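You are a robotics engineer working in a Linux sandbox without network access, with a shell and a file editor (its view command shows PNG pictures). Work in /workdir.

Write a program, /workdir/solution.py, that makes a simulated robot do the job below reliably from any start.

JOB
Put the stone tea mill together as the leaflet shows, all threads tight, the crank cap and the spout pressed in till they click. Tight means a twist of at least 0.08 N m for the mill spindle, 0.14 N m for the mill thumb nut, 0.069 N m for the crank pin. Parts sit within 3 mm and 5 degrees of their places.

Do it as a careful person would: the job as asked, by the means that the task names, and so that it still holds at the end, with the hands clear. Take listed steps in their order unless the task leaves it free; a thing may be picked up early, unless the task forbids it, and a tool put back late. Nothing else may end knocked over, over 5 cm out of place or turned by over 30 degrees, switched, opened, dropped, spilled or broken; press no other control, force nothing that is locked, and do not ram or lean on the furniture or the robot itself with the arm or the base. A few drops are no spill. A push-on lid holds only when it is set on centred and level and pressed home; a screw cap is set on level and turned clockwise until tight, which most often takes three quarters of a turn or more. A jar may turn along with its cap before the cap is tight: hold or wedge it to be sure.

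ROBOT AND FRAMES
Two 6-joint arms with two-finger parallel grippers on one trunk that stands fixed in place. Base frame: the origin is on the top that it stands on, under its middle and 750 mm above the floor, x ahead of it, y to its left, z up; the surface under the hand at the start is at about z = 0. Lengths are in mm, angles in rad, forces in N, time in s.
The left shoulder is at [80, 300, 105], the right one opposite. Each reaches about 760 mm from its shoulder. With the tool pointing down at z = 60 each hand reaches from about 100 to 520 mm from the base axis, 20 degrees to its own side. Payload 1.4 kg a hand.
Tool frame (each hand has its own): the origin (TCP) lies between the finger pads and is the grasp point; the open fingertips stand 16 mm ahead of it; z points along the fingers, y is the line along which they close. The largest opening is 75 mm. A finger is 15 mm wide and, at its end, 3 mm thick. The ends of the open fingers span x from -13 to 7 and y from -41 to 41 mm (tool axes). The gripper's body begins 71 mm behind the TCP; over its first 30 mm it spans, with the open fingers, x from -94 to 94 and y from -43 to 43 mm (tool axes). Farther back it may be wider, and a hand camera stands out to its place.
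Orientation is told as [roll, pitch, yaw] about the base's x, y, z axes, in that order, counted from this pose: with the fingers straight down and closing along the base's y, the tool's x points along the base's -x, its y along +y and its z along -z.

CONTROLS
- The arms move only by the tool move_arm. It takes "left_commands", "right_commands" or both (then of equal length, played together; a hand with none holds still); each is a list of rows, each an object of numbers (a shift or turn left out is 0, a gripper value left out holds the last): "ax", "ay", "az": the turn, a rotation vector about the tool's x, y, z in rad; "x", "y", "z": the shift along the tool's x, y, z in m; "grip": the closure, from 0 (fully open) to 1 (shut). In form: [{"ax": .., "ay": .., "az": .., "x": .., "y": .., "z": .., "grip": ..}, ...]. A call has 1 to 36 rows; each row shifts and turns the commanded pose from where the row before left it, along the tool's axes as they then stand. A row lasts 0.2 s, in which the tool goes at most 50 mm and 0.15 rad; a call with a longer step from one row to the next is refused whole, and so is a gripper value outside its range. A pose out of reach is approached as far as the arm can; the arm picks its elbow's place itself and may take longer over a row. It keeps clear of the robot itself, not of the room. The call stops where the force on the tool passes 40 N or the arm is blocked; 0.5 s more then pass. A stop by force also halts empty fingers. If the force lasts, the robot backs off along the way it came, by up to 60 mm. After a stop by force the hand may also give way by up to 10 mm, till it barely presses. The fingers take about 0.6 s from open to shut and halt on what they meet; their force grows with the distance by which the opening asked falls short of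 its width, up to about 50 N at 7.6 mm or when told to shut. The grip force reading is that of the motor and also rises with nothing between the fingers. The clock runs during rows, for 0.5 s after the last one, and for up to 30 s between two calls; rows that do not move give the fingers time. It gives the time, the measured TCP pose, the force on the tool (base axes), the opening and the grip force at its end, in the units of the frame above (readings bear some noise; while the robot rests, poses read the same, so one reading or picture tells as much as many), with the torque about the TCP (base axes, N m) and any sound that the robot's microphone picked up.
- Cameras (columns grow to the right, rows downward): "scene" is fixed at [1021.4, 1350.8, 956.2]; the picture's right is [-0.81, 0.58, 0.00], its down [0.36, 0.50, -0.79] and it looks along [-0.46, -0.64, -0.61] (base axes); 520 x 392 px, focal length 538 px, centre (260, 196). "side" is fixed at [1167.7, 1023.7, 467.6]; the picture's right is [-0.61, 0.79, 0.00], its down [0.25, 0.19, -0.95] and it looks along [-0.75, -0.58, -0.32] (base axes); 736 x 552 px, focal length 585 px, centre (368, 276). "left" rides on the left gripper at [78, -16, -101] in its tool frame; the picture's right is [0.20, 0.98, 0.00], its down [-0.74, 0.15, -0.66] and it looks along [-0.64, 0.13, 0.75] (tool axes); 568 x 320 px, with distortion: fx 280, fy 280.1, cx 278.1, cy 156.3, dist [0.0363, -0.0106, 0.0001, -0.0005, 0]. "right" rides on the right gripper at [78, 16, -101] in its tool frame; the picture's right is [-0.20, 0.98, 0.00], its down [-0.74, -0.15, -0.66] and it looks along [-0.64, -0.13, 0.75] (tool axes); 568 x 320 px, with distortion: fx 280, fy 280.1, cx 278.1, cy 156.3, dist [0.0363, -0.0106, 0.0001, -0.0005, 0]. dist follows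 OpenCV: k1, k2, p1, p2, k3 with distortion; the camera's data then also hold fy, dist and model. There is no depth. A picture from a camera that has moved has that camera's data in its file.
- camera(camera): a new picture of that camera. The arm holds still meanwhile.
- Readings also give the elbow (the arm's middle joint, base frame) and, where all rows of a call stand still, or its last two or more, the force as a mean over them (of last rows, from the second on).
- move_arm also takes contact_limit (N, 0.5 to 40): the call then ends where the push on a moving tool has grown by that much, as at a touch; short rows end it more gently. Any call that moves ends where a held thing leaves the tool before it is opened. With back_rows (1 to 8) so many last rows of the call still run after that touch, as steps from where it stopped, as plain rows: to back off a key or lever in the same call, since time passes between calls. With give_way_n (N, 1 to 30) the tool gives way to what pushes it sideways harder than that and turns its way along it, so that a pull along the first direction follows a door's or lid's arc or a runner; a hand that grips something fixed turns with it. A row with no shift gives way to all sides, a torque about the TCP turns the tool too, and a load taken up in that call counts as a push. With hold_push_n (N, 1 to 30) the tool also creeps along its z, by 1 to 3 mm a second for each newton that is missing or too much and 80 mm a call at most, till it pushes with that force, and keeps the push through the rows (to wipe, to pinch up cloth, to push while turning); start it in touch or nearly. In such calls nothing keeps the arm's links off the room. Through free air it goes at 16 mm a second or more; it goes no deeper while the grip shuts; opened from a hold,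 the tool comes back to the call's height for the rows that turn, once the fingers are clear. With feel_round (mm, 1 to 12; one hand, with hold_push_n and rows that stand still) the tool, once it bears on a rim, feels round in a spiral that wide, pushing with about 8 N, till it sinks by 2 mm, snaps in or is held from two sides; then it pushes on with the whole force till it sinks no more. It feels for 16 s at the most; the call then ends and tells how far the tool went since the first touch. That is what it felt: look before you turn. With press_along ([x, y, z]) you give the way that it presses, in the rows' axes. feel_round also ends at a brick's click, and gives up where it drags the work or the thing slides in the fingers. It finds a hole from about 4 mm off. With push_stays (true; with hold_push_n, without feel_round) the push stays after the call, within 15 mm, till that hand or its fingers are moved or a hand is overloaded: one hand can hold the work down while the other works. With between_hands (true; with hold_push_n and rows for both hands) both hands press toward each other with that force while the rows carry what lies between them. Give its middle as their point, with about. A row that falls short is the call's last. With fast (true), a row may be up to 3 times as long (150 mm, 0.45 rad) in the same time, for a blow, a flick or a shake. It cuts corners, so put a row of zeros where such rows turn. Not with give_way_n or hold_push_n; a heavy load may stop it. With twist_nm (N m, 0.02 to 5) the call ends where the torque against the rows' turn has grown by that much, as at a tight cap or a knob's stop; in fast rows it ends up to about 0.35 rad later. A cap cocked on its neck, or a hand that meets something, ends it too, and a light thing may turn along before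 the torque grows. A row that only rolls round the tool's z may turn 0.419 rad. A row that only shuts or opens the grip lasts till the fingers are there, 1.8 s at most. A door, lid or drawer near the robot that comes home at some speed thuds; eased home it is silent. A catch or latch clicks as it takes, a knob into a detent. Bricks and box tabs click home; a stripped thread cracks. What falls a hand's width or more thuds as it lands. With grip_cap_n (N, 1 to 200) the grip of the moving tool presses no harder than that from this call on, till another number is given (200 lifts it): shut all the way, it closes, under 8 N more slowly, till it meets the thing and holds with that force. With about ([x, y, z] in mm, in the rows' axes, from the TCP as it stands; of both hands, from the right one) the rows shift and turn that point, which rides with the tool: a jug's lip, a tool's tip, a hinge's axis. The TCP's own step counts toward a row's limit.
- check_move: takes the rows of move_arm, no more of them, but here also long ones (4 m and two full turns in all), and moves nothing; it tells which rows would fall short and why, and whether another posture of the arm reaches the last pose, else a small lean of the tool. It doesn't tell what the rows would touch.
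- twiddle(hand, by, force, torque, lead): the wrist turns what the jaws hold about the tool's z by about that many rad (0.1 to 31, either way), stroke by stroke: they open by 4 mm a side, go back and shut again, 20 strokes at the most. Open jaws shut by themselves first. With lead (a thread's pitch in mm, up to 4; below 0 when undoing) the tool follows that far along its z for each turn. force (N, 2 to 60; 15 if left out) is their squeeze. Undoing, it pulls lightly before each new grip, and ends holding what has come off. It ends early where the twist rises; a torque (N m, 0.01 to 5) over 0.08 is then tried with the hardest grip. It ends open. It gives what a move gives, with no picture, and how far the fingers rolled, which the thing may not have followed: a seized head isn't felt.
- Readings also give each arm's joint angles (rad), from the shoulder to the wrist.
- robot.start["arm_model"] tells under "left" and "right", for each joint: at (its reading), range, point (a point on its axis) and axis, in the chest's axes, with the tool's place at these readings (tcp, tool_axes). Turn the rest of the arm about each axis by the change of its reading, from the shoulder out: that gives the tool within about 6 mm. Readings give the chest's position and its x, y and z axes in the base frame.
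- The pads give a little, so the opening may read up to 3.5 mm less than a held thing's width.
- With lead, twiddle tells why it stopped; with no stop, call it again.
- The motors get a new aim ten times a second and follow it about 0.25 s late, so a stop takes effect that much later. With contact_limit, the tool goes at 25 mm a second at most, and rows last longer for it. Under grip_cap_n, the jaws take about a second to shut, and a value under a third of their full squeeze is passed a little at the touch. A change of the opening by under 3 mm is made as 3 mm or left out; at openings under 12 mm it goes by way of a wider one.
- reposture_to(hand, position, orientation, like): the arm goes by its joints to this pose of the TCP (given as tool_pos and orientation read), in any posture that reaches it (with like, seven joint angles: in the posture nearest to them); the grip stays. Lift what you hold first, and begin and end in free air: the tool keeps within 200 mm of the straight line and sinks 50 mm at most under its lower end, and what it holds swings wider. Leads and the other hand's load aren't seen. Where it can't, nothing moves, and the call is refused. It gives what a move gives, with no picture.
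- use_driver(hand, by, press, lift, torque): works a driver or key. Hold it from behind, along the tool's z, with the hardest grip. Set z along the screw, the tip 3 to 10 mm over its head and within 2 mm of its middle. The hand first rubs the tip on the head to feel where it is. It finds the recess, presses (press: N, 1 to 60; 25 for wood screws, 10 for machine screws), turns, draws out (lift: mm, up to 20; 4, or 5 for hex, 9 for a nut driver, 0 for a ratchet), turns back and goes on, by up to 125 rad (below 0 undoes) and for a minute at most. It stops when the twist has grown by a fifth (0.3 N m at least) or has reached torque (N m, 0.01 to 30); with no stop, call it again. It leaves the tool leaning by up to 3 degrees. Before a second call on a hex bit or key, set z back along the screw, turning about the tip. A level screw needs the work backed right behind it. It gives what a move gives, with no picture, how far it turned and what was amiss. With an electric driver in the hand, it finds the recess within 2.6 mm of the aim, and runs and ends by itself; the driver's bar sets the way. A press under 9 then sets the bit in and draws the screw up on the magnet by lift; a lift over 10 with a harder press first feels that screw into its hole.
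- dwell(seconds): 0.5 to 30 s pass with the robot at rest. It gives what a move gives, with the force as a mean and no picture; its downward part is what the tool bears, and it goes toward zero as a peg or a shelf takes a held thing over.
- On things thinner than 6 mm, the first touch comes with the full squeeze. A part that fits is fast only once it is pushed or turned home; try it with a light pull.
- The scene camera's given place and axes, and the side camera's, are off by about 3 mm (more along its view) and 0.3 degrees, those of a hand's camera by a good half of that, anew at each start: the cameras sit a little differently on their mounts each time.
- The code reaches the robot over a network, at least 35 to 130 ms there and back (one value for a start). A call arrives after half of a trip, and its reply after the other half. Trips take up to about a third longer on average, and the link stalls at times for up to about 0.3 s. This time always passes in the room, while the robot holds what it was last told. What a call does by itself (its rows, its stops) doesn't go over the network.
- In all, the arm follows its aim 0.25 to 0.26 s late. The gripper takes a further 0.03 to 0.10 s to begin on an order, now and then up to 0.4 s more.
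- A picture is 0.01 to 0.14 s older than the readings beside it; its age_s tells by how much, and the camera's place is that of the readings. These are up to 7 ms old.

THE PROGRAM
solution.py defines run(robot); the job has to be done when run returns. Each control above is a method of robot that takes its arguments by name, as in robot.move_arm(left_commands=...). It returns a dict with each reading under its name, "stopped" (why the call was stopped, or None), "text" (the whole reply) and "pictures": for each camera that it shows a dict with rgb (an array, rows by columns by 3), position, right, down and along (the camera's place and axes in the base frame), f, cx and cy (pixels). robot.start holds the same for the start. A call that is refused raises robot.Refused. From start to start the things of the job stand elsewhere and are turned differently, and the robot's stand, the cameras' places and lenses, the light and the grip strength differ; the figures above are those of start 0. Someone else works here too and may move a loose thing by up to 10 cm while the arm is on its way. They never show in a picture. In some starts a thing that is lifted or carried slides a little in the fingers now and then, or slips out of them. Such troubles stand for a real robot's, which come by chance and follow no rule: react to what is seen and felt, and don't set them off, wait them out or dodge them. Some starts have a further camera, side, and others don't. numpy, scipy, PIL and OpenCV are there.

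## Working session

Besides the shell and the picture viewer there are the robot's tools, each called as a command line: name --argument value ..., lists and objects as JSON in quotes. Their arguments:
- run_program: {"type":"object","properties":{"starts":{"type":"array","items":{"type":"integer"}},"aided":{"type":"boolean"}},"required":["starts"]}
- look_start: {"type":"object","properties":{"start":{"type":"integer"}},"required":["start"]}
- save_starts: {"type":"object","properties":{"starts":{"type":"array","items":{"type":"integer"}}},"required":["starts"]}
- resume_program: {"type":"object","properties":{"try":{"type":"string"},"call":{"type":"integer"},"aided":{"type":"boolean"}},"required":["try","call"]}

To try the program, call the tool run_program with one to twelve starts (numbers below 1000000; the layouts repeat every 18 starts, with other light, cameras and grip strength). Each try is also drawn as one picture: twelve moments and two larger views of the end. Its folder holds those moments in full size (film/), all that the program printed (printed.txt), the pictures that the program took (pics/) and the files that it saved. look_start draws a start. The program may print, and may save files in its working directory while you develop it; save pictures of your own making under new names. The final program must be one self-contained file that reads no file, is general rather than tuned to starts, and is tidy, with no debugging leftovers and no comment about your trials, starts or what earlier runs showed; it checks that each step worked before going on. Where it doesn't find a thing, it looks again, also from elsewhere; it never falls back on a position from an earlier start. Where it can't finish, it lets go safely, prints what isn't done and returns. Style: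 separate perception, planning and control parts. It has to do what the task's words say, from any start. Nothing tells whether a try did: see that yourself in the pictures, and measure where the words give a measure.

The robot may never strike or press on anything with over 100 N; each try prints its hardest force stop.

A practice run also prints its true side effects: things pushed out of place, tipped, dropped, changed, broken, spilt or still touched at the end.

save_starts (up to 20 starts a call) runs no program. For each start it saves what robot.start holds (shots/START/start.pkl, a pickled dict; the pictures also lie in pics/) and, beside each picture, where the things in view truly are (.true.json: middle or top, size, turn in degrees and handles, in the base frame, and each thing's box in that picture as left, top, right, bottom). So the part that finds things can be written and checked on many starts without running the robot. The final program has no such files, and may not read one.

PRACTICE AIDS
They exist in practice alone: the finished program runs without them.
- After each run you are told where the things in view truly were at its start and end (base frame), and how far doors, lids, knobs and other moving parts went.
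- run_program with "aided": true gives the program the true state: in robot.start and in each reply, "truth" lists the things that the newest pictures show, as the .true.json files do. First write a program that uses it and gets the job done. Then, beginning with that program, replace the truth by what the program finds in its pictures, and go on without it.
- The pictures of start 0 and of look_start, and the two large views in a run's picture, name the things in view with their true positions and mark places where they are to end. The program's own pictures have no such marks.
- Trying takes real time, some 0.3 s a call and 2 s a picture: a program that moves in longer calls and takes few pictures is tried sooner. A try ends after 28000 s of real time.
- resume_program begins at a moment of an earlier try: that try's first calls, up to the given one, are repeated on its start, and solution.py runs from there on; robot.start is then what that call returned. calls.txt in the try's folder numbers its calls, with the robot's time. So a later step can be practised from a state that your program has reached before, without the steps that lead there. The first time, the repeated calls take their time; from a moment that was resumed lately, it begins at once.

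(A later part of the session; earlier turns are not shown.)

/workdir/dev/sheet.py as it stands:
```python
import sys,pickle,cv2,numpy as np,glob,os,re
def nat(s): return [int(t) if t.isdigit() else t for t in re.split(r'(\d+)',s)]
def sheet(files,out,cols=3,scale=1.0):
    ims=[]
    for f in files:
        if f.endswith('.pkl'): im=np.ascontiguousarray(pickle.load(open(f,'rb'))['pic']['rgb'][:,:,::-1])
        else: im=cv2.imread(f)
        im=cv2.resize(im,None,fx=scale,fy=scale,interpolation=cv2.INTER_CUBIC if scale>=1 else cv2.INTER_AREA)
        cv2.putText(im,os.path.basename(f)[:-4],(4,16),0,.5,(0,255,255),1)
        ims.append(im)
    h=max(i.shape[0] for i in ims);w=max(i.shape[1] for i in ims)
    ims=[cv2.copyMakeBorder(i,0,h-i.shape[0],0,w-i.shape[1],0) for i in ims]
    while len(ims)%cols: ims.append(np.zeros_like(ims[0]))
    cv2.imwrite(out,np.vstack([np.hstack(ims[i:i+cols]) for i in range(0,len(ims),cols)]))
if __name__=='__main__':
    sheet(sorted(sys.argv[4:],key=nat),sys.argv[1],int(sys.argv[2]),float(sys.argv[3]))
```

```bash
cd /workdir; cut -c1-230 runs/011_start0/log.txt | head -150
```

```text
   1    2.6 l rise                 n9  p(333,400,327) lag(0.7,0.7,-3.3) F(0,-1,-2) Tz0.05 g75.1/0  
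   2    4.9 r rise                 n8  p(333,-400,328) lag(0.5,-0.9,-2.5) F(0,1,-2) Tz-0.04 g75.1/0  
===== 0 mill spindle
   4    8.4 l reach_for.travel     n12 p(241,247,110) lag(1.0,-0.6,2.0) F(0,-0,1) Tz-0.01 g38.1/0  
   5        look reach_for.look   cam(-0.7,-3.9,3.2) base=0.91 board=1.00 spindle=0.88 sleeve=0.80 nut=0.75 pin=0.73 grip=1.00 bowl=0.64 sieve=0.77 spout=0.90  cpu0.7
   6   10.6 l reach_for.go         n3  p(257,248,70) lag(-0.1,-0.9,1.9) F(0,0,1) Tz0.04 g38.1/0  
   7        look reach_for.look   cam(-0.7,-0.5,0.0) base=0.77 board=1.00 spindle=0.81 sleeve=0.77 nut=0.92 pin=0.75 bowl=0.45 sieve=0.75 spout=1.00  cpu0.5
   8   12.3 l reach_for.go         n2  p(267,250,51) lag(-0.3,-0.5,2.4) F(-0,-1,-0) Tz0.05 g38.1/0  
   9   13.0 l reach_for.go         n1  p(270,249,44) lag(0.2,-0.6,1.9) F(-0,-0,-0) Tz0.01 g38.1/0  
  10   14.2 l pick.close           n1  p(271,249,44) lag(0.4,-0.8,1.4) F(-0,-1,-0) Tz-0.01 g13.0/50  left_mean force: [0.07, -0.76, 0.14] | right_mean force: [0.48, 0.25, 0.06]
  11   15.6 l pick.slide           n4  p(269,251,55) lag(-1.6,0.9,-3.3) F(0,-1,-2) Tz0.02 g13.0/50  
  12   16.4 l pick.go              n1  p(269,251,71) lag(-1.6,1.0,-3.0) F(-0,0,-2) Tz-0.01 g13.0/50  
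  13        look pick.look        cam(0.1,-0.1,-0.2) base=0.79 board=1.00 spindle=0.96 sleeve=0.84 grip=0.88 bowl=0.62 sieve=0.77 spout=0.97  cpu0.4
  15   21.0 l set_on.travel        n17 p(273,458,163) lag(-0.9,-0.2,-0.4) F(0,0,-0) Tz0.00 g13.0/50 rel(-0.3,1.2,29.6)(0.3,-0.5)  
  16        look set_on.look      cam(1.2,2.5,-0.7) base=0.90 spindle=0.93 stone=1.00 lid=0.75 spout=0.72 spindle(1.8,1.9,-1.0) lid(-0.5,2.2,0.1) cpu0.3
  17   22.2 l line_up.go           n1  p(274,458,148) lag(-1.1,-0.0,-1.5) F(1,1,0) Tz-0.01 g13.0/50 rel(-0.0,0.7,15.1)(0.3,-0.4)  
  18        look set_on.look      cam(0.2,0.1,0.0) base=0.87 spindle=0.85 stone=1.00 lid=0.71 spout=0.60  cpu0.2
  19   23.3 l line_up.go           n1  p(274,457,146) lag(-1.6,-0.3,-1.5) F(1,3,0) Tz0.00 g13.0/50 rel(-0.1,0.4,13.4)(-0.0,0.3)  
  20   24.6 l set_on.slide         n4  p(276,458,139) lag(-0.0,0.6,1.8) F(1,1,4) Tz0.00 g13.0/50 rel(0.8,-1.2,5.5)(-0.2,0.4)  
  21   26.1 l let_go.open          n1  p(275,458,139) lag(-0.3,0.9,1.8) F(-1,-0,0) Tz0.01 g28.1/0  left_mean force: [-0.06, -0.18, 0.2] | right_mean force: [0.13, 0.08, -0.38]
  22   27.4 l let_go.go            n4  p(258,446,179) lag(1.5,-0.3,-3.0) F(0,0,-1) Tz0.00 g28.1/0  
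  23        look look             cam(0.1,-0.7,-0.0) base=0.92 spindle=0.89 stone=0.94 lid=0.88 spout=0.71  cpu0.2
  25   30.4 l reach_for.travel     n9  p(265,451,209) lag(-0.7,-0.1,-0.5) F(-1,0,-1) Tz-0.01 g32.1/0  
  26        look reach_for.look   cam(-0.1,0.3,0.2) base=0.98 spindle=0.77 stone=0.83 lid=0.79 spout=0.91  cpu0.3
  27   32.0 l reach_for.go         n3  p(271,455,168) lag(-1.3,0.4,-0.4) F(0,1,2) Tz-0.03 g32.1/0  
  28        look reach_for.look   cam(-0.0,0.0,-0.1) base=0.96 spindle=0.86 stone=0.80 hopper=1.00 lid=0.82 spout=0.87  cpu0.3
  29   33.4 l reach_for.go         n2  p(275,457,148) lag(-0.8,0.4,1.9) F(-1,0,2) Tz0.03 g32.1/0  
  30   34.2 l reach_for.go         n1  p(275,457,141) lag(-0.7,-0.1,2.5) F(-0,0,0) Tz0.01 g32.1/0  
  31   35.2 l screw.close          n1  p(275,458,140) lag(-0.8,0.2,1.0) F(1,-0,2) Tz0.02 g13.0/50  left_mean force: [0.72, 0.24, 0.95] | right_mean force: [0.16, -0.24, -0.04]
  32   40.0 l screw                n13 p(275,462,139) lag(-1.0,-0.6,-0.2) F(-0,-1,0) Tz0.04 g13.0/50  
  33        look screw.look       cam(0.7,0.5,0.5) base=0.91 board=1.00 spindle=0.73 sleeve=0.74 pin=0.91 spout=0.83  cpu0.4
  34   41.5 l screw.open           n1  p(276,463,139) lag(0.0,0.0,-0.5) F(-0,0,0) Tz-0.01 g31.9/0  left_mean force: [0.2, 0.16, 0.32] | right_mean force: [0.07, -0.22, -0.05]
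  35   44.9 l screw                n14 p(281,457,140) lag(1.7,0.4,-0.5) F(-0,-0,-0) Tz-0.02 g31.9/0  
  36   45.6 l settle.slide         n1  p(280,457,141) lag(2.5,0.9,0.1) F(1,-0,-1) Tz-0.05 g31.9/0  
  37   46.6 l screw.close          n1  p(280,457,140) lag(1.6,0.7,-0.3) F(0,1,0) Tz0.01 g13.0/50  left_mean force: [0.34, 0.08, 0.44] | right_mean force: [-0.02, 0.13, -0.12]
  38   52.0 l screw                n24 p(275,463,140) lag(-0.1,-0.0,-0.5) F(-1,-0,-1) Tz0.05 g13.0/49  
  39   53.0 l screw.open           n1  p(276,463,141) lag(0.2,0.3,0.3) F(1,-0,-1) Tz0.01 g32.1/0  left_mean force: [-0.09, -0.47, -0.97] | right_mean force: [0.17, 0.17, -0.04]
  40   56.4 l screw                n14 p(281,456,140) lag(1.1,-0.7,0.2) F(-0,-0,0) Tz-0.04 g32.1/0  
  41   57.4 l screw.close          n1  p(280,457,139) lag(0.2,-0.4,0.1) F(0,-1,-1) Tz-0.04 g13.0/50  left_mean force: [0.42, -0.04, 0.25] | right_mean force: [0.15, 0.25, -0.21]
  42   63.3 l screw                n24 p(275,463,139) lag(-1.0,0.1,-0.8) F(-1,-0,-2) Tz0.04 g13.0/50  
  43   64.3 l screw.open           n1  p(275,463,140) lag(-0.6,0.1,0.2) F(0,-0,-0) Tz0.02 g32.1/0  left_mean force: [-0.76, -0.23, -0.77] | right_mean force: [0.26, -0.01, -0.03]
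  44   67.7 l screw                n14 p(281,457,140) lag(1.1,-0.1,1.2) F(-0,0,0) Tz-0.03 g32.1/0  
  45   68.6 l screw.close          n1  p(280,456,140) lag(0.1,-0.6,1.2) F(-1,-1,0) Tz0.02 g13.0/50  left_mean force: [-0.33, -0.33, -0.15] | right_mean force: [0.35, -0.23, -0.01]
  46   74.8 l screw                n24 p(275,463,139) lag(-0.9,0.4,1.5) F(-0,-0,0) Tz0.01 g13.0/50  
  47   75.8 l screw.open           n1  p(275,463,139) lag(-0.9,0.5,1.5) F(-1,-0,0) Tz0.05 g32.1/0  left_mean force: [-0.55, -0.38, -0.33] | right_mean force: [0.09, 0.26, 0.26]
  48   79.4 l screw                n14 p(280,457,139) lag(-0.2,-0.3,1.6) F(1,-0,0) Tz-0.05 g32.1/0  
  49   80.4 l screw.close          n1  p(279,457,139) lag(-0.4,-0.2,1.6) F(0,-1,-0) Tz0.00 g13.0/51  left_mean force: [0.63, 0.16, 0.17] | right_mean force: [0.23, 0.34, 0.12]
  50   85.8 l screw                n24 p(275,463,138) lag(-1.1,0.6,1.3) F(-0,-2,0) Tz0.06 g13.0/50  
  51        look screw.look       cam(0.2,-0.2,0.2) base=0.93 board=1.00 spindle=0.59 sleeve=0.82 pin=0.91 spout=0.81  cpu0.3
  52   87.2 l screw.open           n1  p(275,463,139) lag(-0.6,0.2,1.2) F(-1,-1,0) Tz0.02 g31.9/0  left_mean force: [-0.76, -0.28, -0.8] | right_mean force: [0.08, 0.03, -0.11]
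  53   90.6 l screw                n14 p(280,456,139) lag(0.4,-0.4,1.6) F(2,1,1) Tz-0.04 g31.9/0  
  54   91.6 l screw.close          n1  p(280,457,138) lag(0.5,0.0,1.5) F(-0,-0,1) Tz0.00 g13.0/50  left_mean force: [0.25, -0.82, -0.01] | right_mean force: [0.17, 0.07, -0.07]
  55   97.4 l screw                n24 p(275,463,138) lag(-0.3,0.3,1.5) F(-1,0,-1) Tz0.02 g13.0/50  
  56   98.4 l screw.open           n1  p(275,463,138) lag(-0.4,0.7,1.5) F(-1,-0,1) Tz-0.01 g31.9/0  left_mean force: [-0.29, -0.21, -0.36] | right_mean force: [0.26, -0.1, 0.13]
  57  101.8 l screw                n14 p(280,456,137) lag(0.1,-0.9,1.1) F(-1,-1,-1) Tz-0.03 g31.9/0  
  58  102.7 l screw.close          n1  p(280,456,137) lag(0.1,-0.4,1.2) F(0,-1,0) Tz-0.02 g13.0/50  left_mean force: [-0.4, -0.96, -0.02] | right_mean force: [-0.08, 0.18, 0.18]
  59  108.5 l screw                n24 p(274,464,137) lag(-1.4,1.3,0.1) F(1,0,0) Tz0.06 g13.0/50  
  60  109.5 l screw.open           n1  p(274,463,137) lag(-1.1,0.7,0.9) F(-1,0,-1) Tz0.03 g31.9/0  left_mean force: [-0.76, -0.45, -0.86] | right_mean force: [0.17, 0.26, 0.13]
  61  112.9 l screw                n14 p(280,456,138) lag(0.5,-0.6,2.1) F(0,0,-0) Tz-0.03 g31.9/0  
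  62  114.1 l screw.close          n1  p(280,457,139) lag(0.1,-0.0,2.3) F(-0,-2,-0) Tz-0.02 g13.0/50  left_mean force: [-0.1, -0.59, -0.17] | right_mean force: [0.04, -0.02, -0.3]
  63  119.8 l screw                n24 p(275,463,138) lag(-0.3,0.2,2.9) F(0,1,2) Tz0.02 g13.0/50  
  64  120.8 l screw.open           n1  p(275,463,138) lag(-0.3,0.5,2.7) F(-0,0,-0) Tz0.03 g31.9/0  left_mean force: [-0.83, -0.69, -0.64] | right_mean force: [0.17, -0.12, 0.09]
  65  124.2 l screw                n14 p(281,456,137) lag(1.1,-0.7,3.1) F(2,0,1) Tz0.00 g31.9/0  
  66  125.2 l screw.close          n1  p(280,456,137) lag(0.4,-0.6,3.0) F(0,0,1) Tz0.01 g13.0/50  left_mean force: [0.67, 0.27, 0.41] | right_mean force: [0.08, 0.03, -0.26]
  67  131.0 l screw                n24 p(274,463,136) lag(-1.2,0.8,2.6) F(1,2,-0) Tz0.06 g13.0/50  
  68        look screw.look       cam(-0.7,0.6,0.3) base=0.92 board=1.00 spindle=0.63 sleeve=0.82 pin=0.88 spout=0.81  cpu0.4
  69  132.6 l screw.open           n1  p(274,464,136) lag(-1.0,0.8,2.5) F(1,0,-0) Tz0.02 g31.9/0  left_mean force: [0.31, 0.29, 0.12] | right_mean force: [0.33, 0.04, 0.23]
  70  135.9 l screw                n14 p(281,457,137) lag(1.0,0.6,3.4) F(2,0,0) Tz-0.01 g31.9/0  
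  71  136.9 l screw.close          n1  p(280,456,137) lag(-0.0,-0.1,3.3) F(-0,-0,-0) Tz-0.01 g13.0/50  left_mean force: [-0.54, -0.38, -0.13] | right_mean force: [-0.35, 0.18, 0.17]
  72  142.3 l screw                n24 p(275,463,137) lag(-0.9,0.5,3.5) F(-2,-2,-2) Tz0.04 g13.0/50  
  73  143.3 l screw.open           n1  p(275,463,136) lag(-0.8,0.6,3.3) F(-1,-0,0) Tz-0.03 g31.9/0  left_mean force: [-0.87, -0.79, -0.72] | right_mean force: [-0.17, 0.07, 0.21]
  74  146.9 l screw                n14 p(281,456,135) lag(0.9,-0.9,2.8) F(-2,-1,-2) Tz-0.04 g31.9/0  
  75  147.8 l screw.close          n1  p(280,457,136) lag(0.1,-0.4,3.1) F(-1,-0,0) Tz0.03 g13.0/50  left_mean force: [-0.74, -0.95, -0.14] | right_mean force: [0.07, 0.08, -0.17]
  76  153.6 l screw                n24 p(275,463,135) lag(-0.9,0.6,2.3) F(-1,-1,1) Tz0.05 g13.0/51  
  77  154.6 l screw.open           n1  p(275,464,135) lag(-0.7,1.0,2.2) F(-0,-1,-0) Tz0.06 g32.1/0  left_mean force: [-0.6, -0.6, -0.51] | right_mean force: [0.19, 0.03, 0.12]
  78  158.0 l screw                n14 p(281,456,136) lag(1.4,-0.7,3.0) F(-1,-1,-0) Tz-0.04 g32.1/0  
  79  158.8 l settle.slide         n1  p(280,457,137) lag(1.9,-0.6,4.4) F(-0,-1,0) Tz-0.01 g32.1/0  
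  80  159.5 l settle.slide         n1  p(280,457,136) lag(2.0,-0.8,4.9) F(0,0,0) Tz0.00 g32.1/0  
  81  160.5 l screw.close          n1  p(280,457,136) lag(1.9,-0.8,4.8) F(1,-0,1) Tz-0.04 g13.0/50  left_mean force: [1.54, 0.07, 1.18] | right_mean force: [-0.06, 0.25, 0.24]
  82  165.9 l screw                n24 p(275,463,135) lag(-0.5,0.3,4.7) F(1,2,2) Tz0.02 g13.0/50  
  83  166.9 l screw.open           n1  p(275,463,135) lag(-0.3,0.5,4.5) F(0,1,-0) Tz0.01 g32.1/0  left_mean force: [0.45, -0.08, 0.28] | right_mean force: [-0.51, -0.1, -0.01]
  84  170.3 l screw                n14 p(281,457,134) lag(1.3,-0.0,4.0) F(2,1,2) Tz-0.03 g32.1/0  
  85  171.3 l screw.close          n1  p(280,456,134) lag(0.4,-0.8,4.1) F(-0,-0,-0) Tz-0.05 g13.0/49  left_mean force: [-0.33, -0.33, -0.57] | right_mean force: [0.34, 0.04, 0.11]
  86  175.5 l screw                n24 p(273,457,134) lag(-3.7,-5.1,3.0) F(0,0,0) Tz-0.09 g13.0/50 stopped in row 15 (left hand): the torque grew by the amount asked; the commanded pose is now the measured one stopped in row 15 (l
  87        look screw.look       cam(0.1,-0.4,-0.2) base=0.94 spindle=0.79 cap=0.77 lid=0.81 spout=0.77  cpu0.3
  88  176.9 l screw.open           n1  p(274,456,134) lag(0.2,-0.2,0.0) F(-1,0,-1) Tz-0.05 g32.1/0  left_mean force: [-0.59, -0.08, -0.43] | right_mean force: [-0.08, 0.19, -0.01]
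  89  178.1 l screw                n3  p(277,456,134) lag(1.5,-1.3,-0.6) F(0,0,-1) Tz-0.04 g32.1/0  
  90  178.8 l settle.slide         n1  p(276,457,134) lag(2.0,-1.4,-0.6) F(-0,0,-1) Tz-0.03 g32.1/0  
  91  179.8 l screw.close          n1  p(275,457,134) lag(1.3,-1.0,-0.6) F(2,0,0) Tz0.02 g13.0/50  left_mean force: [1.35, 0.23, 0.45] | right_mean force: [-0.3, -0.21, -0.08]
  92  181.4 l screw                n5  p(277,458,134) lag(2.3,0.0,-1.4) F(0,-1,-1) Tz0.30 g12.7/50  
  93        look screw.look       cam(0.2,-0.1,-0.0) base=0.92 spindle=0.80 cap=0.75 lid=0.79 spout=0.72  cpu0.3
  94  182.8 l screw.open           n1  p(275,458,134) lag(0.3,-0.1,-1.5) F(-0,1,-0) Tz0.02 g31.9/0  left_mean force: [0.2, -0.72, -0.81] | right_mean force: [-0.04, 0.0, 0.08]
  95  184.0 l screw                n3  p(277,456,136) lag(1.4,-1.0,-0.3) F(-2,-0,-1) Tz-0.05 g31.9/0  
  96  184.8 l settle.slide         n1  p(276,457,136) lag(2.3,-1.1,1.1) F(2,1,1) Tz0.02 g31.9/0  
  97  185.6 l settle.slide         n1  p(276,457,134) lag(2.4,-0.8,1.2) F(1,1,0) Tz-0.01 g31.9/0  
  98  186.5 l screw.close          n1  p(275,458,134) lag(2.0,-0.2,0.7) F(1,0,2) Tz0.02 g13.0/50  left_mean force: [0.73, 0.15, 1.08] | right_mean force: [-0.04, -0.21, -0.17]
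  99  188.1 l screw                n5  p(277,458,134) lag(2.4,0.4,0.1) F(1,-1,-0) Tz0.25 g12.7/50  
 100        look screw.look       cam(0.0,-0.1,0.0) base=0.94 spindle=0.88 cap=0.80 lid=0.81 spout=0.76  cpu0.3
 101  189.6 l let_go.open          n1  p(276,458,134) lag(1.3,0.3,0.1) F(-1,-1,-0) Tz0.04 g27.8/0  left_mean force: [0.2, 0.28, -0.05] | right_mean force: [-0.09, 0.0, -0.05]
 102  190.9 l let_go.go            n4  p(266,453,180) lag(-0.6,-0.6,-3.3) F(1,0,-0) Tz-0.01 g27.8/0  
DONE mill spindle call 102 t 191 in mill (0.2,0.2,100.2) tilt 0.4 yaw 30 misfit (0.3,0.2,0.5) | truth ([277.0, 460.0, 130.0], 0, 119.0)
SAVED s0 call 102 t 190.9
===== 1 brass sleeve
 104  194.4 l reach_for.travel     n13 p(245,300,106) lag(2.7,0.8,-0.1) F(1,0,1) Tz-0.02 g45.9/0  
 105        look reach_for.look   cam(0.4,0.1,0.2) base=0.93 board=1.00 sleeve=0.90 nut=0.85 pin=0.81 grip=1.00 cap=0.88 lid=0.84 sieve=1.00 spout=0.96  cpu0.6
 106  196.7 l reach_for.go         n3  p(257,307,68) lag(2.1,-0.9,0.9) F(1,-1,2) Tz0.02 g45.9/0  
 107        look reach_for.look   cam(0.1,-0.3,0.2) base=0.84 board=1.00 sleeve=0.79 nut=0.87 pin=0.79 grip=0.91 cap=0.79 lid=0.85 spout=1.00  cpu0.5
 108  198.4 l reach_for.go         n2  p(266,314,49) lag(3.2,-0.2,2.2) F(0,0,2) Tz0.01 g45.9/0  
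 109  199.2 l reach_for.go         n1  p(266,315,41) lag(2.3,-0.2,1.6) F(0,-2,2) Tz0.04 g45.9/0  
 110  201.3 l pick.close           n1  p(266,315,41) lag(2.3,-0.5,1.3) F(-1,-0,1) Tz0.04 g21.3/30  left_mean force: [0.15, -0.22, 0.5] | right_mean force: [-0.05, -0.1, 0.04]
 111  202.7 l pick.slide           n4  p(264,314,52) lag(-0.2,-0.7,-3.5) F(-2,1,-2) Tz0.02 g21.3/30  
 112  203.5 l pick.go              n1  p(265,315,68) lag(0.7,-0.3,-4.0) F(-1,0,-2) Tz-0.02 g21.3/30  
 113        look pick.look        cam(-0.1,-0.2,-0.4) base=0.78 board=1.00 sleeve=0.85 nut=0.95 pin=0.78 grip=0.95 cap=0.66 lid=0.67  cpu0.6
 115  208.5 l set_on.travel        n18 p(272,455,202) lag(-0.7,-1.8,-0.5) F(2,-0,0) Tz0.02 g21.3/30 rel(-1.6,1.4,71.9)(0.5,-0.5)  
 116        look set_on.look      cam(0.3,-0.1,-0.2) base=1.00 spindle=0.83 sleeve=0.79 stone=1.00 lid=0.83 spout=0.81  cpu0.3
 117  209.8 l line_up.go           n1  p(273,457,197) lag(-0.0,-2.2,-0.6) F(2,2,1) Tz0.00 g21.3/31 rel(-0.5,-0.7,65.8)(-0.0,-0.1)  
 118  210.6 l line_up.go           n1  p(272,458,181) lag(-0.9,-1.4,-0.9) F(2,1,1) Tz0.01 g21.3/30 rel(0.9,1.0,50.7)(-0.1,0.0)  
 119  211.4 l settle.slide         n1  p(272,457,181) lag(-1.8,-1.1,-1.5) F(-0,-0,-0) Tz-0.02 g21.3/30 rel(0.3,0.9,50.1)(-0.1,-0.0)  
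 120        look set_on.look      cam(-0.0,0.3,-0.1) base=0.99 spindle=0.94 sleeve=0.74 stone=1.00 lid=0.86 spout=0.78  cpu0.2
 121  212.5 l line_up.go           n1  p(273,457,179) lag(-2.0,-0.8,-0.7) F(-0,0,-0) Tz0.02 g21.3/30 rel(0.5,-0.0,48.8)(-0.3,0.5)  
 122  213.8 l set_on.slide         n4  p(274,457,167) lag(-0.9,-0.8,-0.9) F(-1,-0,-2) Tz-0.02 g21.3/30 rel(0.3,-1.0,36.8)(-0.2,0.3)  
 123  215.8 l set_on.slide         n7  p(273,457,132) lag(-1.7,-0.9,2.7) F(-0,0,1) Tz-0.02 g21.3/30 rel(0.1,-0.4,1.6)(-0.7,0.4)  
 124  216.8 l let_go.open          n1  p(274,456,131) lag(-1.0,-1.4,1.5) F(0,0,0) Tz0.00 g35.4/0  left_mean force: [0.31, 0.24, 0.94] | right_mean force: [0.46, -0.06, -0.05]
 125  218.2 l let_go.go            n4  p(258,446,172) lag(0.3,-2.2,-3.5) F(-1,-0,-2) Tz-0.03 g35.4/0  
 126        look look             cam(0.2,-0.1,-0.3) base=0.93 spindle=0.69 sleeve=0.86 stone=0.89 lid=0.88 spout=0.68  cpu0.4
DONE brass sleeve call 126 t 218 in mill (-0.1,0.3,100.9) tilt 2.3 yaw -0 misfit (0.2,0.5,2.3) | truth ([277.0, 460.0, 120.0], 0, 88.0)
SAVED s1 call 126 t 218.2
===== 2 runner stone
 128  221.9 l reach_for.travel     n12 p(440,622,106) lag(-2.3,-2.7,-0.4) F(-2,-1,-1) Tz-0.04 g66.4/0  
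 129        look reach_for.look   cam(0.6,-0.0,-0.5) stone=0.81 lid=0.83  cpu0.1
 130  223.3 l reach_for.go         n3  p(454,648,71) lag(0.3,-1.8,0.2) F(-3,-1,-1) Tz-0.02 g66.4/0  
 131        look reach_for.look   cam(1.0,-1.2,0.4) stone=0.84  cpu0.1
 132  224.5 l reach_for.go         n2  p(456,661,58) lag(0.9,-0.8,4.9) F(-1,-0,-0) Tz0.02 g66.4/0  
 133  225.3 l reach_for.go         n1  p(456,662,48) lag(0.2,-1.5,4.6) F(-0,-1,2) Tz-0.04 g66.4/0  
 134  226.8 l pick.close           n1  p(457,662,48) lag(0.4,-1.0,4.8) F(-1,-0,1) Tz0.00 g43.5/50  left_mean force: [-0.94, -1.27, 1.45] | right_mean force: [0.03, -0.06, 0.03]
 135  228.2 l pick.slide           n4  p(453,658,50) lag(-3.0,-5.2,-9.4) F(-2,-0,-4) Tz0.03 g43.5/50  
 136  228.9 l pick.go              n1  p(444,650,54) lag(-12.5,-13.2,-21.8) F(-2,-2,-7) Tz0.01 g43.5/51  
 137        look pick.look        cam(0.6,-0.2,-2.1) stone=0.80 lid=0.92 stone(0.4,1.4,-3.2) cpu0.2
 139  233.3 l set_on.travel        n17 p(265,454,208) lag(-6.4,-4.8,-14.3) F(2,1,-3) Tz0.02 g43.5/50 rel(-6.4,9.8,57.3)(2.3,-3.7)  
 140        look set_on.look      cam(-0.2,-0.0,-0.2) stone=0.72 spout=0.87  cpu0.2
 141  234.3 l line_up.go           n1  p(267,455,211) lag(-11.2,-8.0,-19.0) F(0,0,-7) Tz0.04 g43.5/50 rel(-4.3,5.6,61.2)(1.2,-1.4)  
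 142  235.1 l settle.slide         n1  p(272,460,215) lag(-11.9,-7.5,-20.3) F(-0,-1,-7) Tz0.00 g43.5/50 rel(0.7,0.8,64.6)(1.1,-1.4)  
 143  235.9 l line_up.go           n1  p(271,459,196) lag(-12.2,-6.7,-20.1) F(2,1,-3) Tz0.06 g43.5/50 rel(0.6,0.5,46.2)(0.2,-0.3)  
 144        look set_on.look      cam(-0.0,0.2,0.1) stone=0.72 spout=0.70  cpu0.2
 145  237.0 l line_up.go           n1  p(271,458,193) lag(-12.2,-7.2,-20.1) F(1,0,-5) Tz0.01 g43.5/50 rel(0.0,0.1,43.3)(-0.3,0.2)  
 146  238.5 l set_on.slide         n4  p(270,458,183) lag(-13.4,-7.1,-19.2) F(2,1,-4) Tz0.00 g43.5/50 rel(-0.0,1.2,32.9)(-0.3,0.2)  
 147  240.3 l set_on.slide         n6  p(272,459,151) lag(-11.4,-6.3,-16.0) F(2,2,-3) Tz0.05 g43.5/50 rel(1.0,-1.7,1.4)(-1.0,1.3)  
 148  241.2 l let_go.open          n1  p(279,463,161) lag(-4.2,-2.3,-6.4) F(0,0,-1) Tz0.04 g56.7/0  left_mean force: [0.27, 0.35, -1.12] | right_mean force: [-0.15, 0.05, 0.36]
 149  242.6 l let_go.go            n4  p(254,454,204) lag(0.9,-1.3,-2.4) F(1,-1,-1) Tz0.03 g56.7/0  
 150        look look             cam(0.1,0.2,0.1) spindle=0.78 stone=0.72 spout=0.63  cpu0.1
```

```bash
cd /workdir && cat > dev/lg.sh <<'P'
#!/bin/bash
# lg.sh RUN FROM TO : log lines by call number
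awk -v a=${2:-0} -v b=${3:-99999} '{n=$1+0; if(n>0) c=n; if(c>=a&&c<=b) print}' /workdir/runs/$1/log.txt | sed -E 's/left_mean force.*//; s/ +/ /g; s/ cpu[0-9.]+//' | cut -c1-${4:-200}
P
chmod +x dev/lg.sh; dev/lg.sh 011_start0 150 160 420; dev/lg.sh 011_start7; for r in 011_start0 011_start7 011_start1; do ls -l --time-style=full-iso runs/$r/v/*.jpg | awk '{print $7}' | sed -n '1p;$p' | tr '\n' ' '; echo; done
```

```text
 150 look look cam(0.1,0.2,0.1) spindle=0.78 stone=0.72 spout=0.63
 CHECK left hand would fall short: row 15 (row 15: joint 4 at its end (1 is at the shoulder); short by 4.0 mm and 0.105 rad; no clear posture reaches the last pose from here; it does with the tool turned by [-0.017, -0.262, -0.052] rad about the base axes)
 CHECK left hand would fall short: row 18, 19 (row 18: joint 4 at its end (1 is at the shoulder); short by 7.0 mm and 0.052 rad; no clear posture reaches the last pose from here; it does with the tool turned by [-0.017, -0.262, -0.052] rad about the base axes)
 CHECK left hand would fall short: row 20, 21 (row 20: joint 4 at its end (1 is at the shoulder); short by 22.0 mm and 0.122 rad; no clear posture reaches the last pose from here; it does with the tool turned by [-0.017, -0.262, -0.052] rad about the base axes)
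 CHECK left hand would fall short: row 16, 17 (row 16: joint 4 at its end (1 is at the shoulder); short by 3.0 mm and 0.122 rad; no clear posture reaches the last pose from here; it does with the tool turned by [-0.017, -0.262, -0.052] rad about the base axes)
 CHECK left hand would fall short: row 20, 21 (row 20: joint 4 at its end (1 is at the shoulder); short by 7.0 mm and 0.052 rad; no clear posture reaches the last pose from here; it does with the tool turned by [-0.017, -0.262, -0.052] rad about the base axes)
TROUBLE runner stone the left arm has no clear way call 155
SAVED trouble call 155 t 242.6
 1 2.4 l rise n9 p(333,399,326) lag(0.1,-0.6,-3.8) F(0,-1,-2) Tz0.00 g75.0/0 
 2 4.8 r rise n9 p(331,-401,326) lag(-1.0,-1.8,-3.6) F(2,1,2) Tz-0.04 g75.0/0 
===== 9 powder bowl
 4 9.1 r reach_for.travel n17 p(194,-50,107) lag(0.1,0.5,1.4) F(0,1,-0) Tz0.00 g75.0/0 
 5 look reach_for.look cam(1.8,-1.7,-0.2) board=1.00 spindle=0.90 pin=0.93 bowl=0.93 sieve=0.95
 6 10.9 r reach_for.go n3 p(196,-48,64) lag(-0.3,1.3,2.2) F(1,2,1) Tz-0.03 g75.0/0 
 7 look reach_for.look cam(0.2,0.2,-0.0) board=1.00 spindle=0.89 pin=0.96 bowl=0.91 sieve=0.97
 8 12.4 r reach_for.go n2 p(196,-47,42) lag(-1.6,0.0,1.6) F(-2,1,1) Tz0.02 g75.0/0 
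 9 13.2 r reach_for.go n1 p(198,-45,36) lag(-1.2,0.4,1.8) F(1,-0,-0) Tz-0.02 g75.0/0 
 10 15.0 r pick.close n1 p(198,-46,34) lag(-1.4,0.2,0.2) F(-1,1,0) Tz0.02 g56.8/19 
 11 16.4 r pick.slide n4 p(198,-47,47) lag(-1.1,-1.0,-3.6) F(-2,-1,-2) Tz-0.02 g56.8/19 
 12 17.1 r pick.go n1 p(199,-46,62) lag(-0.6,-0.1,-3.7) F(-0,0,-2) Tz-0.01 g56.8/19 
 13 look pick.look cam(0.2,0.1,-0.2) board=0.98 spindle=0.96 pin=0.93 bowl=0.55 sieve=0.96
 15 24.0 r set_on.travel n28 p(294,-485,112) lag(-0.8,-0.1,3.0) F(0,0,-0) Tz0.00 g56.1/16 rel(0.2,-0.7,63.0)(-0.0,-0.4) 
 16 look set_on.look cam(-0.4,0.5,2.1) stone=0.91 hopper=0.95 lid=0.81 bowl=0.41 spout=0.78 lid(1.4,-1.7,0.1) bowl(1.0,4.2,2.1)
 16 look set_on.look cam(0.0,0.0,0.0) bowl=0.36
TROUBLE powder bowl the powder bowl isn't where it was call 16
SAVED trouble call 16 t 24.0
10:46:10.669256632 10:59:50.869219797 
10:46:10.767638933 10:47:02.081254323 
10:46:09.051374770 10:52:21.364142916 
```

```bash
cd /workdir && dev/lg.sh 011_start1 18 110 170 | grep -v "reach_for\|pick\."; ls runs/011_start1/v runs/011_start7/v | tr '\n' ' '
```

```text
 19 22.3 r set_on.travel n14 p(224,-291,122) lag(0.1,-1.8,0.1) F(0,1,-1) Tz0.04 g59.1/23 rel(1.8,-0.1,45.2)(-0.0,0.4) 
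 20 look set_on.look cam(0.1,-0.0,-6.9) stone=0.80 hopper=0.92 lid=0.84 stone(-1.9,0.7,0.0) hopper(0.2,0.6,-6.8)
 21 23.4 r line_up.go n1 p(222,-289,115) lag(0.1,-2.3,-0.4) F(-0,1,1) Tz-0.05 g59.1/23 rel(0.2,-0.1,38.3)(0.2,0.3) 
 22 24.1 r line_up.go n1 p(219,-288,98) lag(-2.4,-1.0,0.5) F(1,-1,1) Tz0.03 g59.1/23 rel(-1.0,-2.7,21.8)(-0.1,0.0) 
 23 24.9 r settle.slide n1 p(222,-288,98) lag(-1.9,-0.2,0.6) F(-1,-0,-1) Tz-0.02 g59.1/23 rel(-0.9,0.8,21.1)(0.0,-0.4) 
 24 25.7 r settle.slide n1 p(222,-288,98) lag(-1.1,0.3,0.7) F(0,0,-1) Tz0.01 g59.1/23 rel(-0.5,0.7,21.2)(-0.1,-0.4) 
 25 look set_on.look cam(0.4,-0.2,0.6) stone=0.87 hopper=0.90 lid=0.81
 26 26.7 r line_up.go n1 p(222,-289,93) lag(-1.6,0.0,-0.5) F(2,-0,0) Tz0.06 g59.1/23 rel(0.6,-0.1,16.8)(-0.3,-0.1) 
 27 27.5 r settle.slide n1 p(222,-289,93) lag(-1.8,-0.4,-1.9) F(-1,-1,-1) Tz0.00 g59.1/23 rel(0.4,-0.3,16.6)(-0.3,0.0) 
 28 28.3 r settle.slide n1 p(221,-289,94) lag(-2.4,-0.5,-3.0) F(-1,-0,-1) Tz0.01 g59.1/22 rel(0.1,-0.7,16.9)(-0.3,0.1) 
 29 29.1 r settle.slide n1 p(222,-288,95) lag(-2.1,-0.1,-2.3) F(-1,-0,-3) Tz0.04 g59.1/23 rel(-0.4,0.4,18.6)(-0.2,0.0) 
 30 29.9 r settle.slide n1 p(223,-288,96) lag(-1.2,0.1,-1.6) F(-1,-0,-2) Tz0.00 g59.1/23 rel(-0.2,0.9,19.3)(-0.3,-0.0) 
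 31 31.4 r set_on.slide n5 p(223,-289,86) lag(-1.0,-0.7,0.3) F(-0,1,-1) Tz-0.04 g59.1/23 rel(0.5,0.8,9.0)(-0.2,0.1) 
 32 32.4 r set_on.slide n2 p(223,-289,76) lag(-0.9,-0.3,2.1) F(-1,0,3) Tz0.01 g59.1/22 rel(0.1,0.7,-0.2)(-0.2,0.1) 
 33 33.4 r let_go.open n1 p(222,-289,75) lag(-2.0,-0.3,0.8) F(1,0,-0) Tz0.00 g74.2/0 
 34 34.8 r let_go.go n4 p(212,-285,120) lag(-0.0,-0.3,-2.7) F(-1,-2,-2) Tz0.04 g74.2/0 
 35 look look cam(-0.0,-0.2,0.0) stone=0.87 hopper=0.91 lid=0.81
DONE copper hopper call 35 t 35 in mill (261.6,-77.5,31.6) tilt 0.3 yaw -45 misfit (1.1,0.5,0.3) | truth ([227.0, -291.0, 57.0], 0, -138.0)
SAVED s7 call 35 t 34.8
===== 8 hopper lid
 43 41.9 r settle.slide n1 p(435,-340,30) lag(-0.9,-0.2,1.2) F(0,1,0) Tz0.00 g43.2/0 
 44 42.7 r settle.slide n1 p(436,-340,31) lag(-0.6,0.2,-0.3) F(1,-0,-0) Tz0.00 g43.2/0 
 45 43.5 r settle.slide n1 p(435,-340,31) lag(-0.7,-0.2,-1.6) F(-0,0,-0) Tz0.00 g43.2/0 
 46 44.2 r settle.slide n1 p(436,-340,32) lag(-0.6,-0.6,-1.9) F(0,-0,-1) Tz0.03 g43.2/0 
 52 52.5 r set_on.travel n16 p(223,-289,133) lag(-0.0,0.4,0.7) F(1,0,1) Tz0.00 g18.8/21 rel(-0.0,-0.3,25.8)(-0.1,0.5) 
 53 look set_on.look cam(0.1,0.0,0.5) stone=0.81 hopper=0.81 lid=0.78
 54 53.5 r line_up.go n1 p(223,-290,119) lag(-0.6,0.2,0.7) F(1,0,0) Tz-0.03 g18.8/21 rel(0.4,0.2,12.3)(0.0,-0.1) 
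 55 look set_on.look cam(-0.2,0.0,0.0) stone=0.78 hopper=0.68 lid=0.75
 56 54.6 r line_up.go n1 p(223,-290,115) lag(-0.7,-0.7,-0.3) F(0,1,0) Tz-0.03 g18.8/20 rel(0.9,0.2,7.9)(-0.1,-0.2) 
 57 55.3 r settle.slide n1 p(223,-290,115) lag(-0.5,-0.8,-1.5) F(0,0,-0) Tz0.00 g18.8/21 rel(0.1,0.2,7.9)(-0.1,-0.2) 
 58 56.7 r set_on.slide n4 p(223,-290,109) lag(-0.6,-1.3,2.3) F(0,0,2) Tz-0.08 g18.8/21 rel(0.4,0.3,1.8)(0.0,-0.4) 
 59 57.6 r set_on.slide n1 p(223,-290,108) lag(-0.6,-1.3,5.8) F(-2,0,5) Tz-0.01 g18.8/21 rel(0.5,0.6,1.4)(0.0,-0.8) 
 60 58.6 r let_go.open n1 p(223,-289,107) lag(-0.3,-0.7,4.2) F(0,-1,1) Tz0.01 g32.7/0 
 61 60.0 r let_go.go n4 p(204,-283,146) lag(0.6,0.4,-2.2) F(1,-1,-2) Tz0.02 g32.7/0 
 62 look look cam(-0.2,0.1,-0.3) stone=0.91 hopper=0.49 lid=0.57
DONE hopper lid call 62 t 60 in mill (262.3,-77.0,78.0) tilt 1.1 yaw -30 misfit (0.3,2.6,1.1) | truth ([228.0, -292.0, 92.0], 0, -123.0)
SAVED s8 call 62 t 60.0
===== 9 powder bowl
 70 71.5 r settle.slide n1 p(78,119,34) lag(-1.4,-1.4,-0.9) F(-1,-2,-2) Tz0.04 g74.6/0 
 71 72.3 r settle.slide n1 p(78,120,37) lag(-1.4,-1.0,-0.7) F(-0,-1,-1) Tz-0.02 g74.6/0 
 77 82.3 r set_on.travel n24 p(311,-162,111) lag(0.3,-0.2,-0.0) F(0,1,0) Tz0.00 g56.8/17 rel(0.7,0.8,60.4)(-0.3,0.2) 
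 78 look set_on.look cam(0.3,-0.5,0.9) base=0.85 board=1.00 nut=0.39 cap=0.83 bowl=0.64 sieve=0.75 base(0.2,2.0,-0.2) bowl(0.6,-1.6,1.3)
 79 84.1 r line_up.go n1 p(310,-160,103) lag(-0.1,-1.3,-0.9) F(1,-1,0) Tz-0.03 g56.8/17 rel(2.2,-1.1,52.8)(-0.3,0.0) 
 80 84.8 r settle.slide n1 p(309,-159,103) lag(-2.0,-2.2,-2.1) F(0,-1,-1) Tz0.02 g56.8/16 rel(1.0,-1.9,52.8)(-0.3,0.1) 
 81 85.6 r settle.slide n1 p(311,-158,104) lag(-1.3,-2.1,-2.1) F(-1,-1,-2) Tz0.02 g56.8/17 rel(-0.1,0.7,53.9)(-0.2,-0.1) 
 82 86.8 r line_up.go n3 p(311,-158,62) lag(-0.5,-1.5,1.1) F(0,1,1) Tz0.01 g56.8/16 rel(-0.7,0.9,11.9)(0.1,-0.3) 
 83 87.6 r settle.slide n1 p(312,-158,60) lag(0.7,-0.9,1.4) F(0,-0,1) Tz0.02 g56.8/16 rel(-0.6,1.1,9.3)(-0.0,-0.3) 
 84 88.3 r settle.slide n1 p(310,-158,58) lag(0.6,-0.9,-0.0) F(1,-0,0) Tz0.01 g56.8/16 rel(-0.0,-0.2,7.9)(-0.0,-0.1) 
 85 look set_on.look cam(0.5,0.3,0.2) base=0.76 board=0.96 cap=0.84 bowl=0.55 spout=0.85
 86 89.9 r line_up.go n1 p(310,-158,56) lag(0.0,-1.3,-0.5) F(-3,-1,-1) Tz-0.04 g56.8/17 rel(0.5,-1.0,5.5)(0.1,0.1) 
 87 90.7 r settle.slide n1 p(309,-158,55) lag(-1.3,-1.7,-1.0) F(-0,0,-1) Tz-0.03 g56.8/17 rel(0.5,-1.4,5.0)(0.0,0.3) 
 88 91.5 r settle.slide n1 p(311,-158,56) lag(-1.2,-1.6,-0.9) F(-1,1,-1) Tz-0.01 g56.8/16 rel(-0.1,0.2,6.0)(0.1,0.2) 
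 89 92.8 r set_on.slide n4 p(313,-156,53) lag(1.1,0.3,6.9) F(1,-2,5) Tz0.00 g56.8/17 rel(-2.4,2.5,2.7)(0.6,-0.1) 
 90 93.6 r line_up.go n1 p(313,-156,53) lag(3.5,1.6,0.9) F(1,-0,-0) Tz-0.02 g56.8/17 rel(-1.8,2.4,3.0)(0.5,-0.1) 
 91 94.4 r settle.slide n1 p(306,-159,56) lag(-0.7,0.8,-2.3) F(-0,0,-1) Tz0.01 g56.8/16 rel(1.3,-4.9,6.1)(0.1,0.9) 
 92 95.2 r settle.slide n1 p(310,-158,60) lag(-1.8,0.9,-1.0) F(-2,0,-1) Tz0.00 g56.8/17 rel(-0.2,-0.9,10.2)(0.2,0.5) 
 93 look set_on.look cam(0.3,0.2,0.2) base=0.76 board=1.00 cap=0.71 bowl=0.59 spout=0.88
 94 96.6 r line_up.go n1 p(312,-158,58) lag(0.0,0.8,1.6) F(0,1,2) Tz0.01 g56.8/17 rel(0.3,1.4,8.4)(-0.1,0.1) 
 95 97.5 r settle.slide n1 p(310,-158,55) lag(-0.8,0.3,0.8) F(2,-0,1) Tz0.02 g56.8/16 rel(0.7,-1.0,5.2)(-0.2,0.3) 
 96 98.3 r settle.slide n1 p(310,-158,54) lag(-1.8,-0.5,-1.1) F(-1,0,-0) Tz-0.01 g56.8/16 rel(0.8,-1.0,4.1)(-0.2,0.3) 
 97 99.1 r settle.slide n1 p(311,-158,55) lag(-1.8,-0.6,-1.6) F(0,-0,-1) Tz0.03 g56.8/16 rel(0.1,0.1,5.5)(-0.1,0.2) 
 98 100.4 r set_on.slide n4 p(313,-157,53) lag(0.6,-0.5,6.4) F(0,-1,5) Tz-0.03 g56.8/17 rel(-0.3,2.6,2.9)(0.0,-0.2) 
 99 117.4 r set_on n2 p(312,-160,48) lag(-1.0,-3.8,1.8) F(-2,-2,11) Tz-0.02 g56.4/17 rel(0.1,1.8,-1.4)(4.0,-1.3) 
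 100 118.4 r let_go.open n1 p(308,-167,35) lag(-3.6,-7.3,-14.2) F(-1,0,3) Tz-0.04 g72.3/0 
 101 119.8 r let_go.go n4 p(308,-197,71) lag(-3.5,-7.1,-18.5) F(-0,1,-0) Tz-0.05 g72.3/0 
 102 look look cam(0.6,-0.0,-0.2) base=0.80 pin=1.00 bowl=0.30 spout=0.82
 102 look look cam(0.0,0.0,0.0) bowl=0.30
TROUBLE powder bowl the powder bowl isn't where it was call 102
SAVED trouble call 102 t 119.8
runs/011_start1/v: 0005.jpg 0007.jpg 0017.jpg 0020.jpg 0025.jpg 0035.jpg 0038.jpg 0040.jpg 0050.jpg 0053.jpg 0055.jpg 0062.jpg 0065.jpg 0067.jpg 0075.jpg 0078.jpg 0085.jpg 0093.jpg 0102.jpg  runs/011_start7/v: 0005.jpg 0007.jpg 0013.jpg 0016.jpg 
```

```bash
cd /workdir && python3 dev/sheet.py tmp/a.png 2 0.8 runs/011_start1/v/{0053,0062,0067,0078,0102}.jpg runs/011_start7/v/0016.jpg
```

```text
(no output)
```

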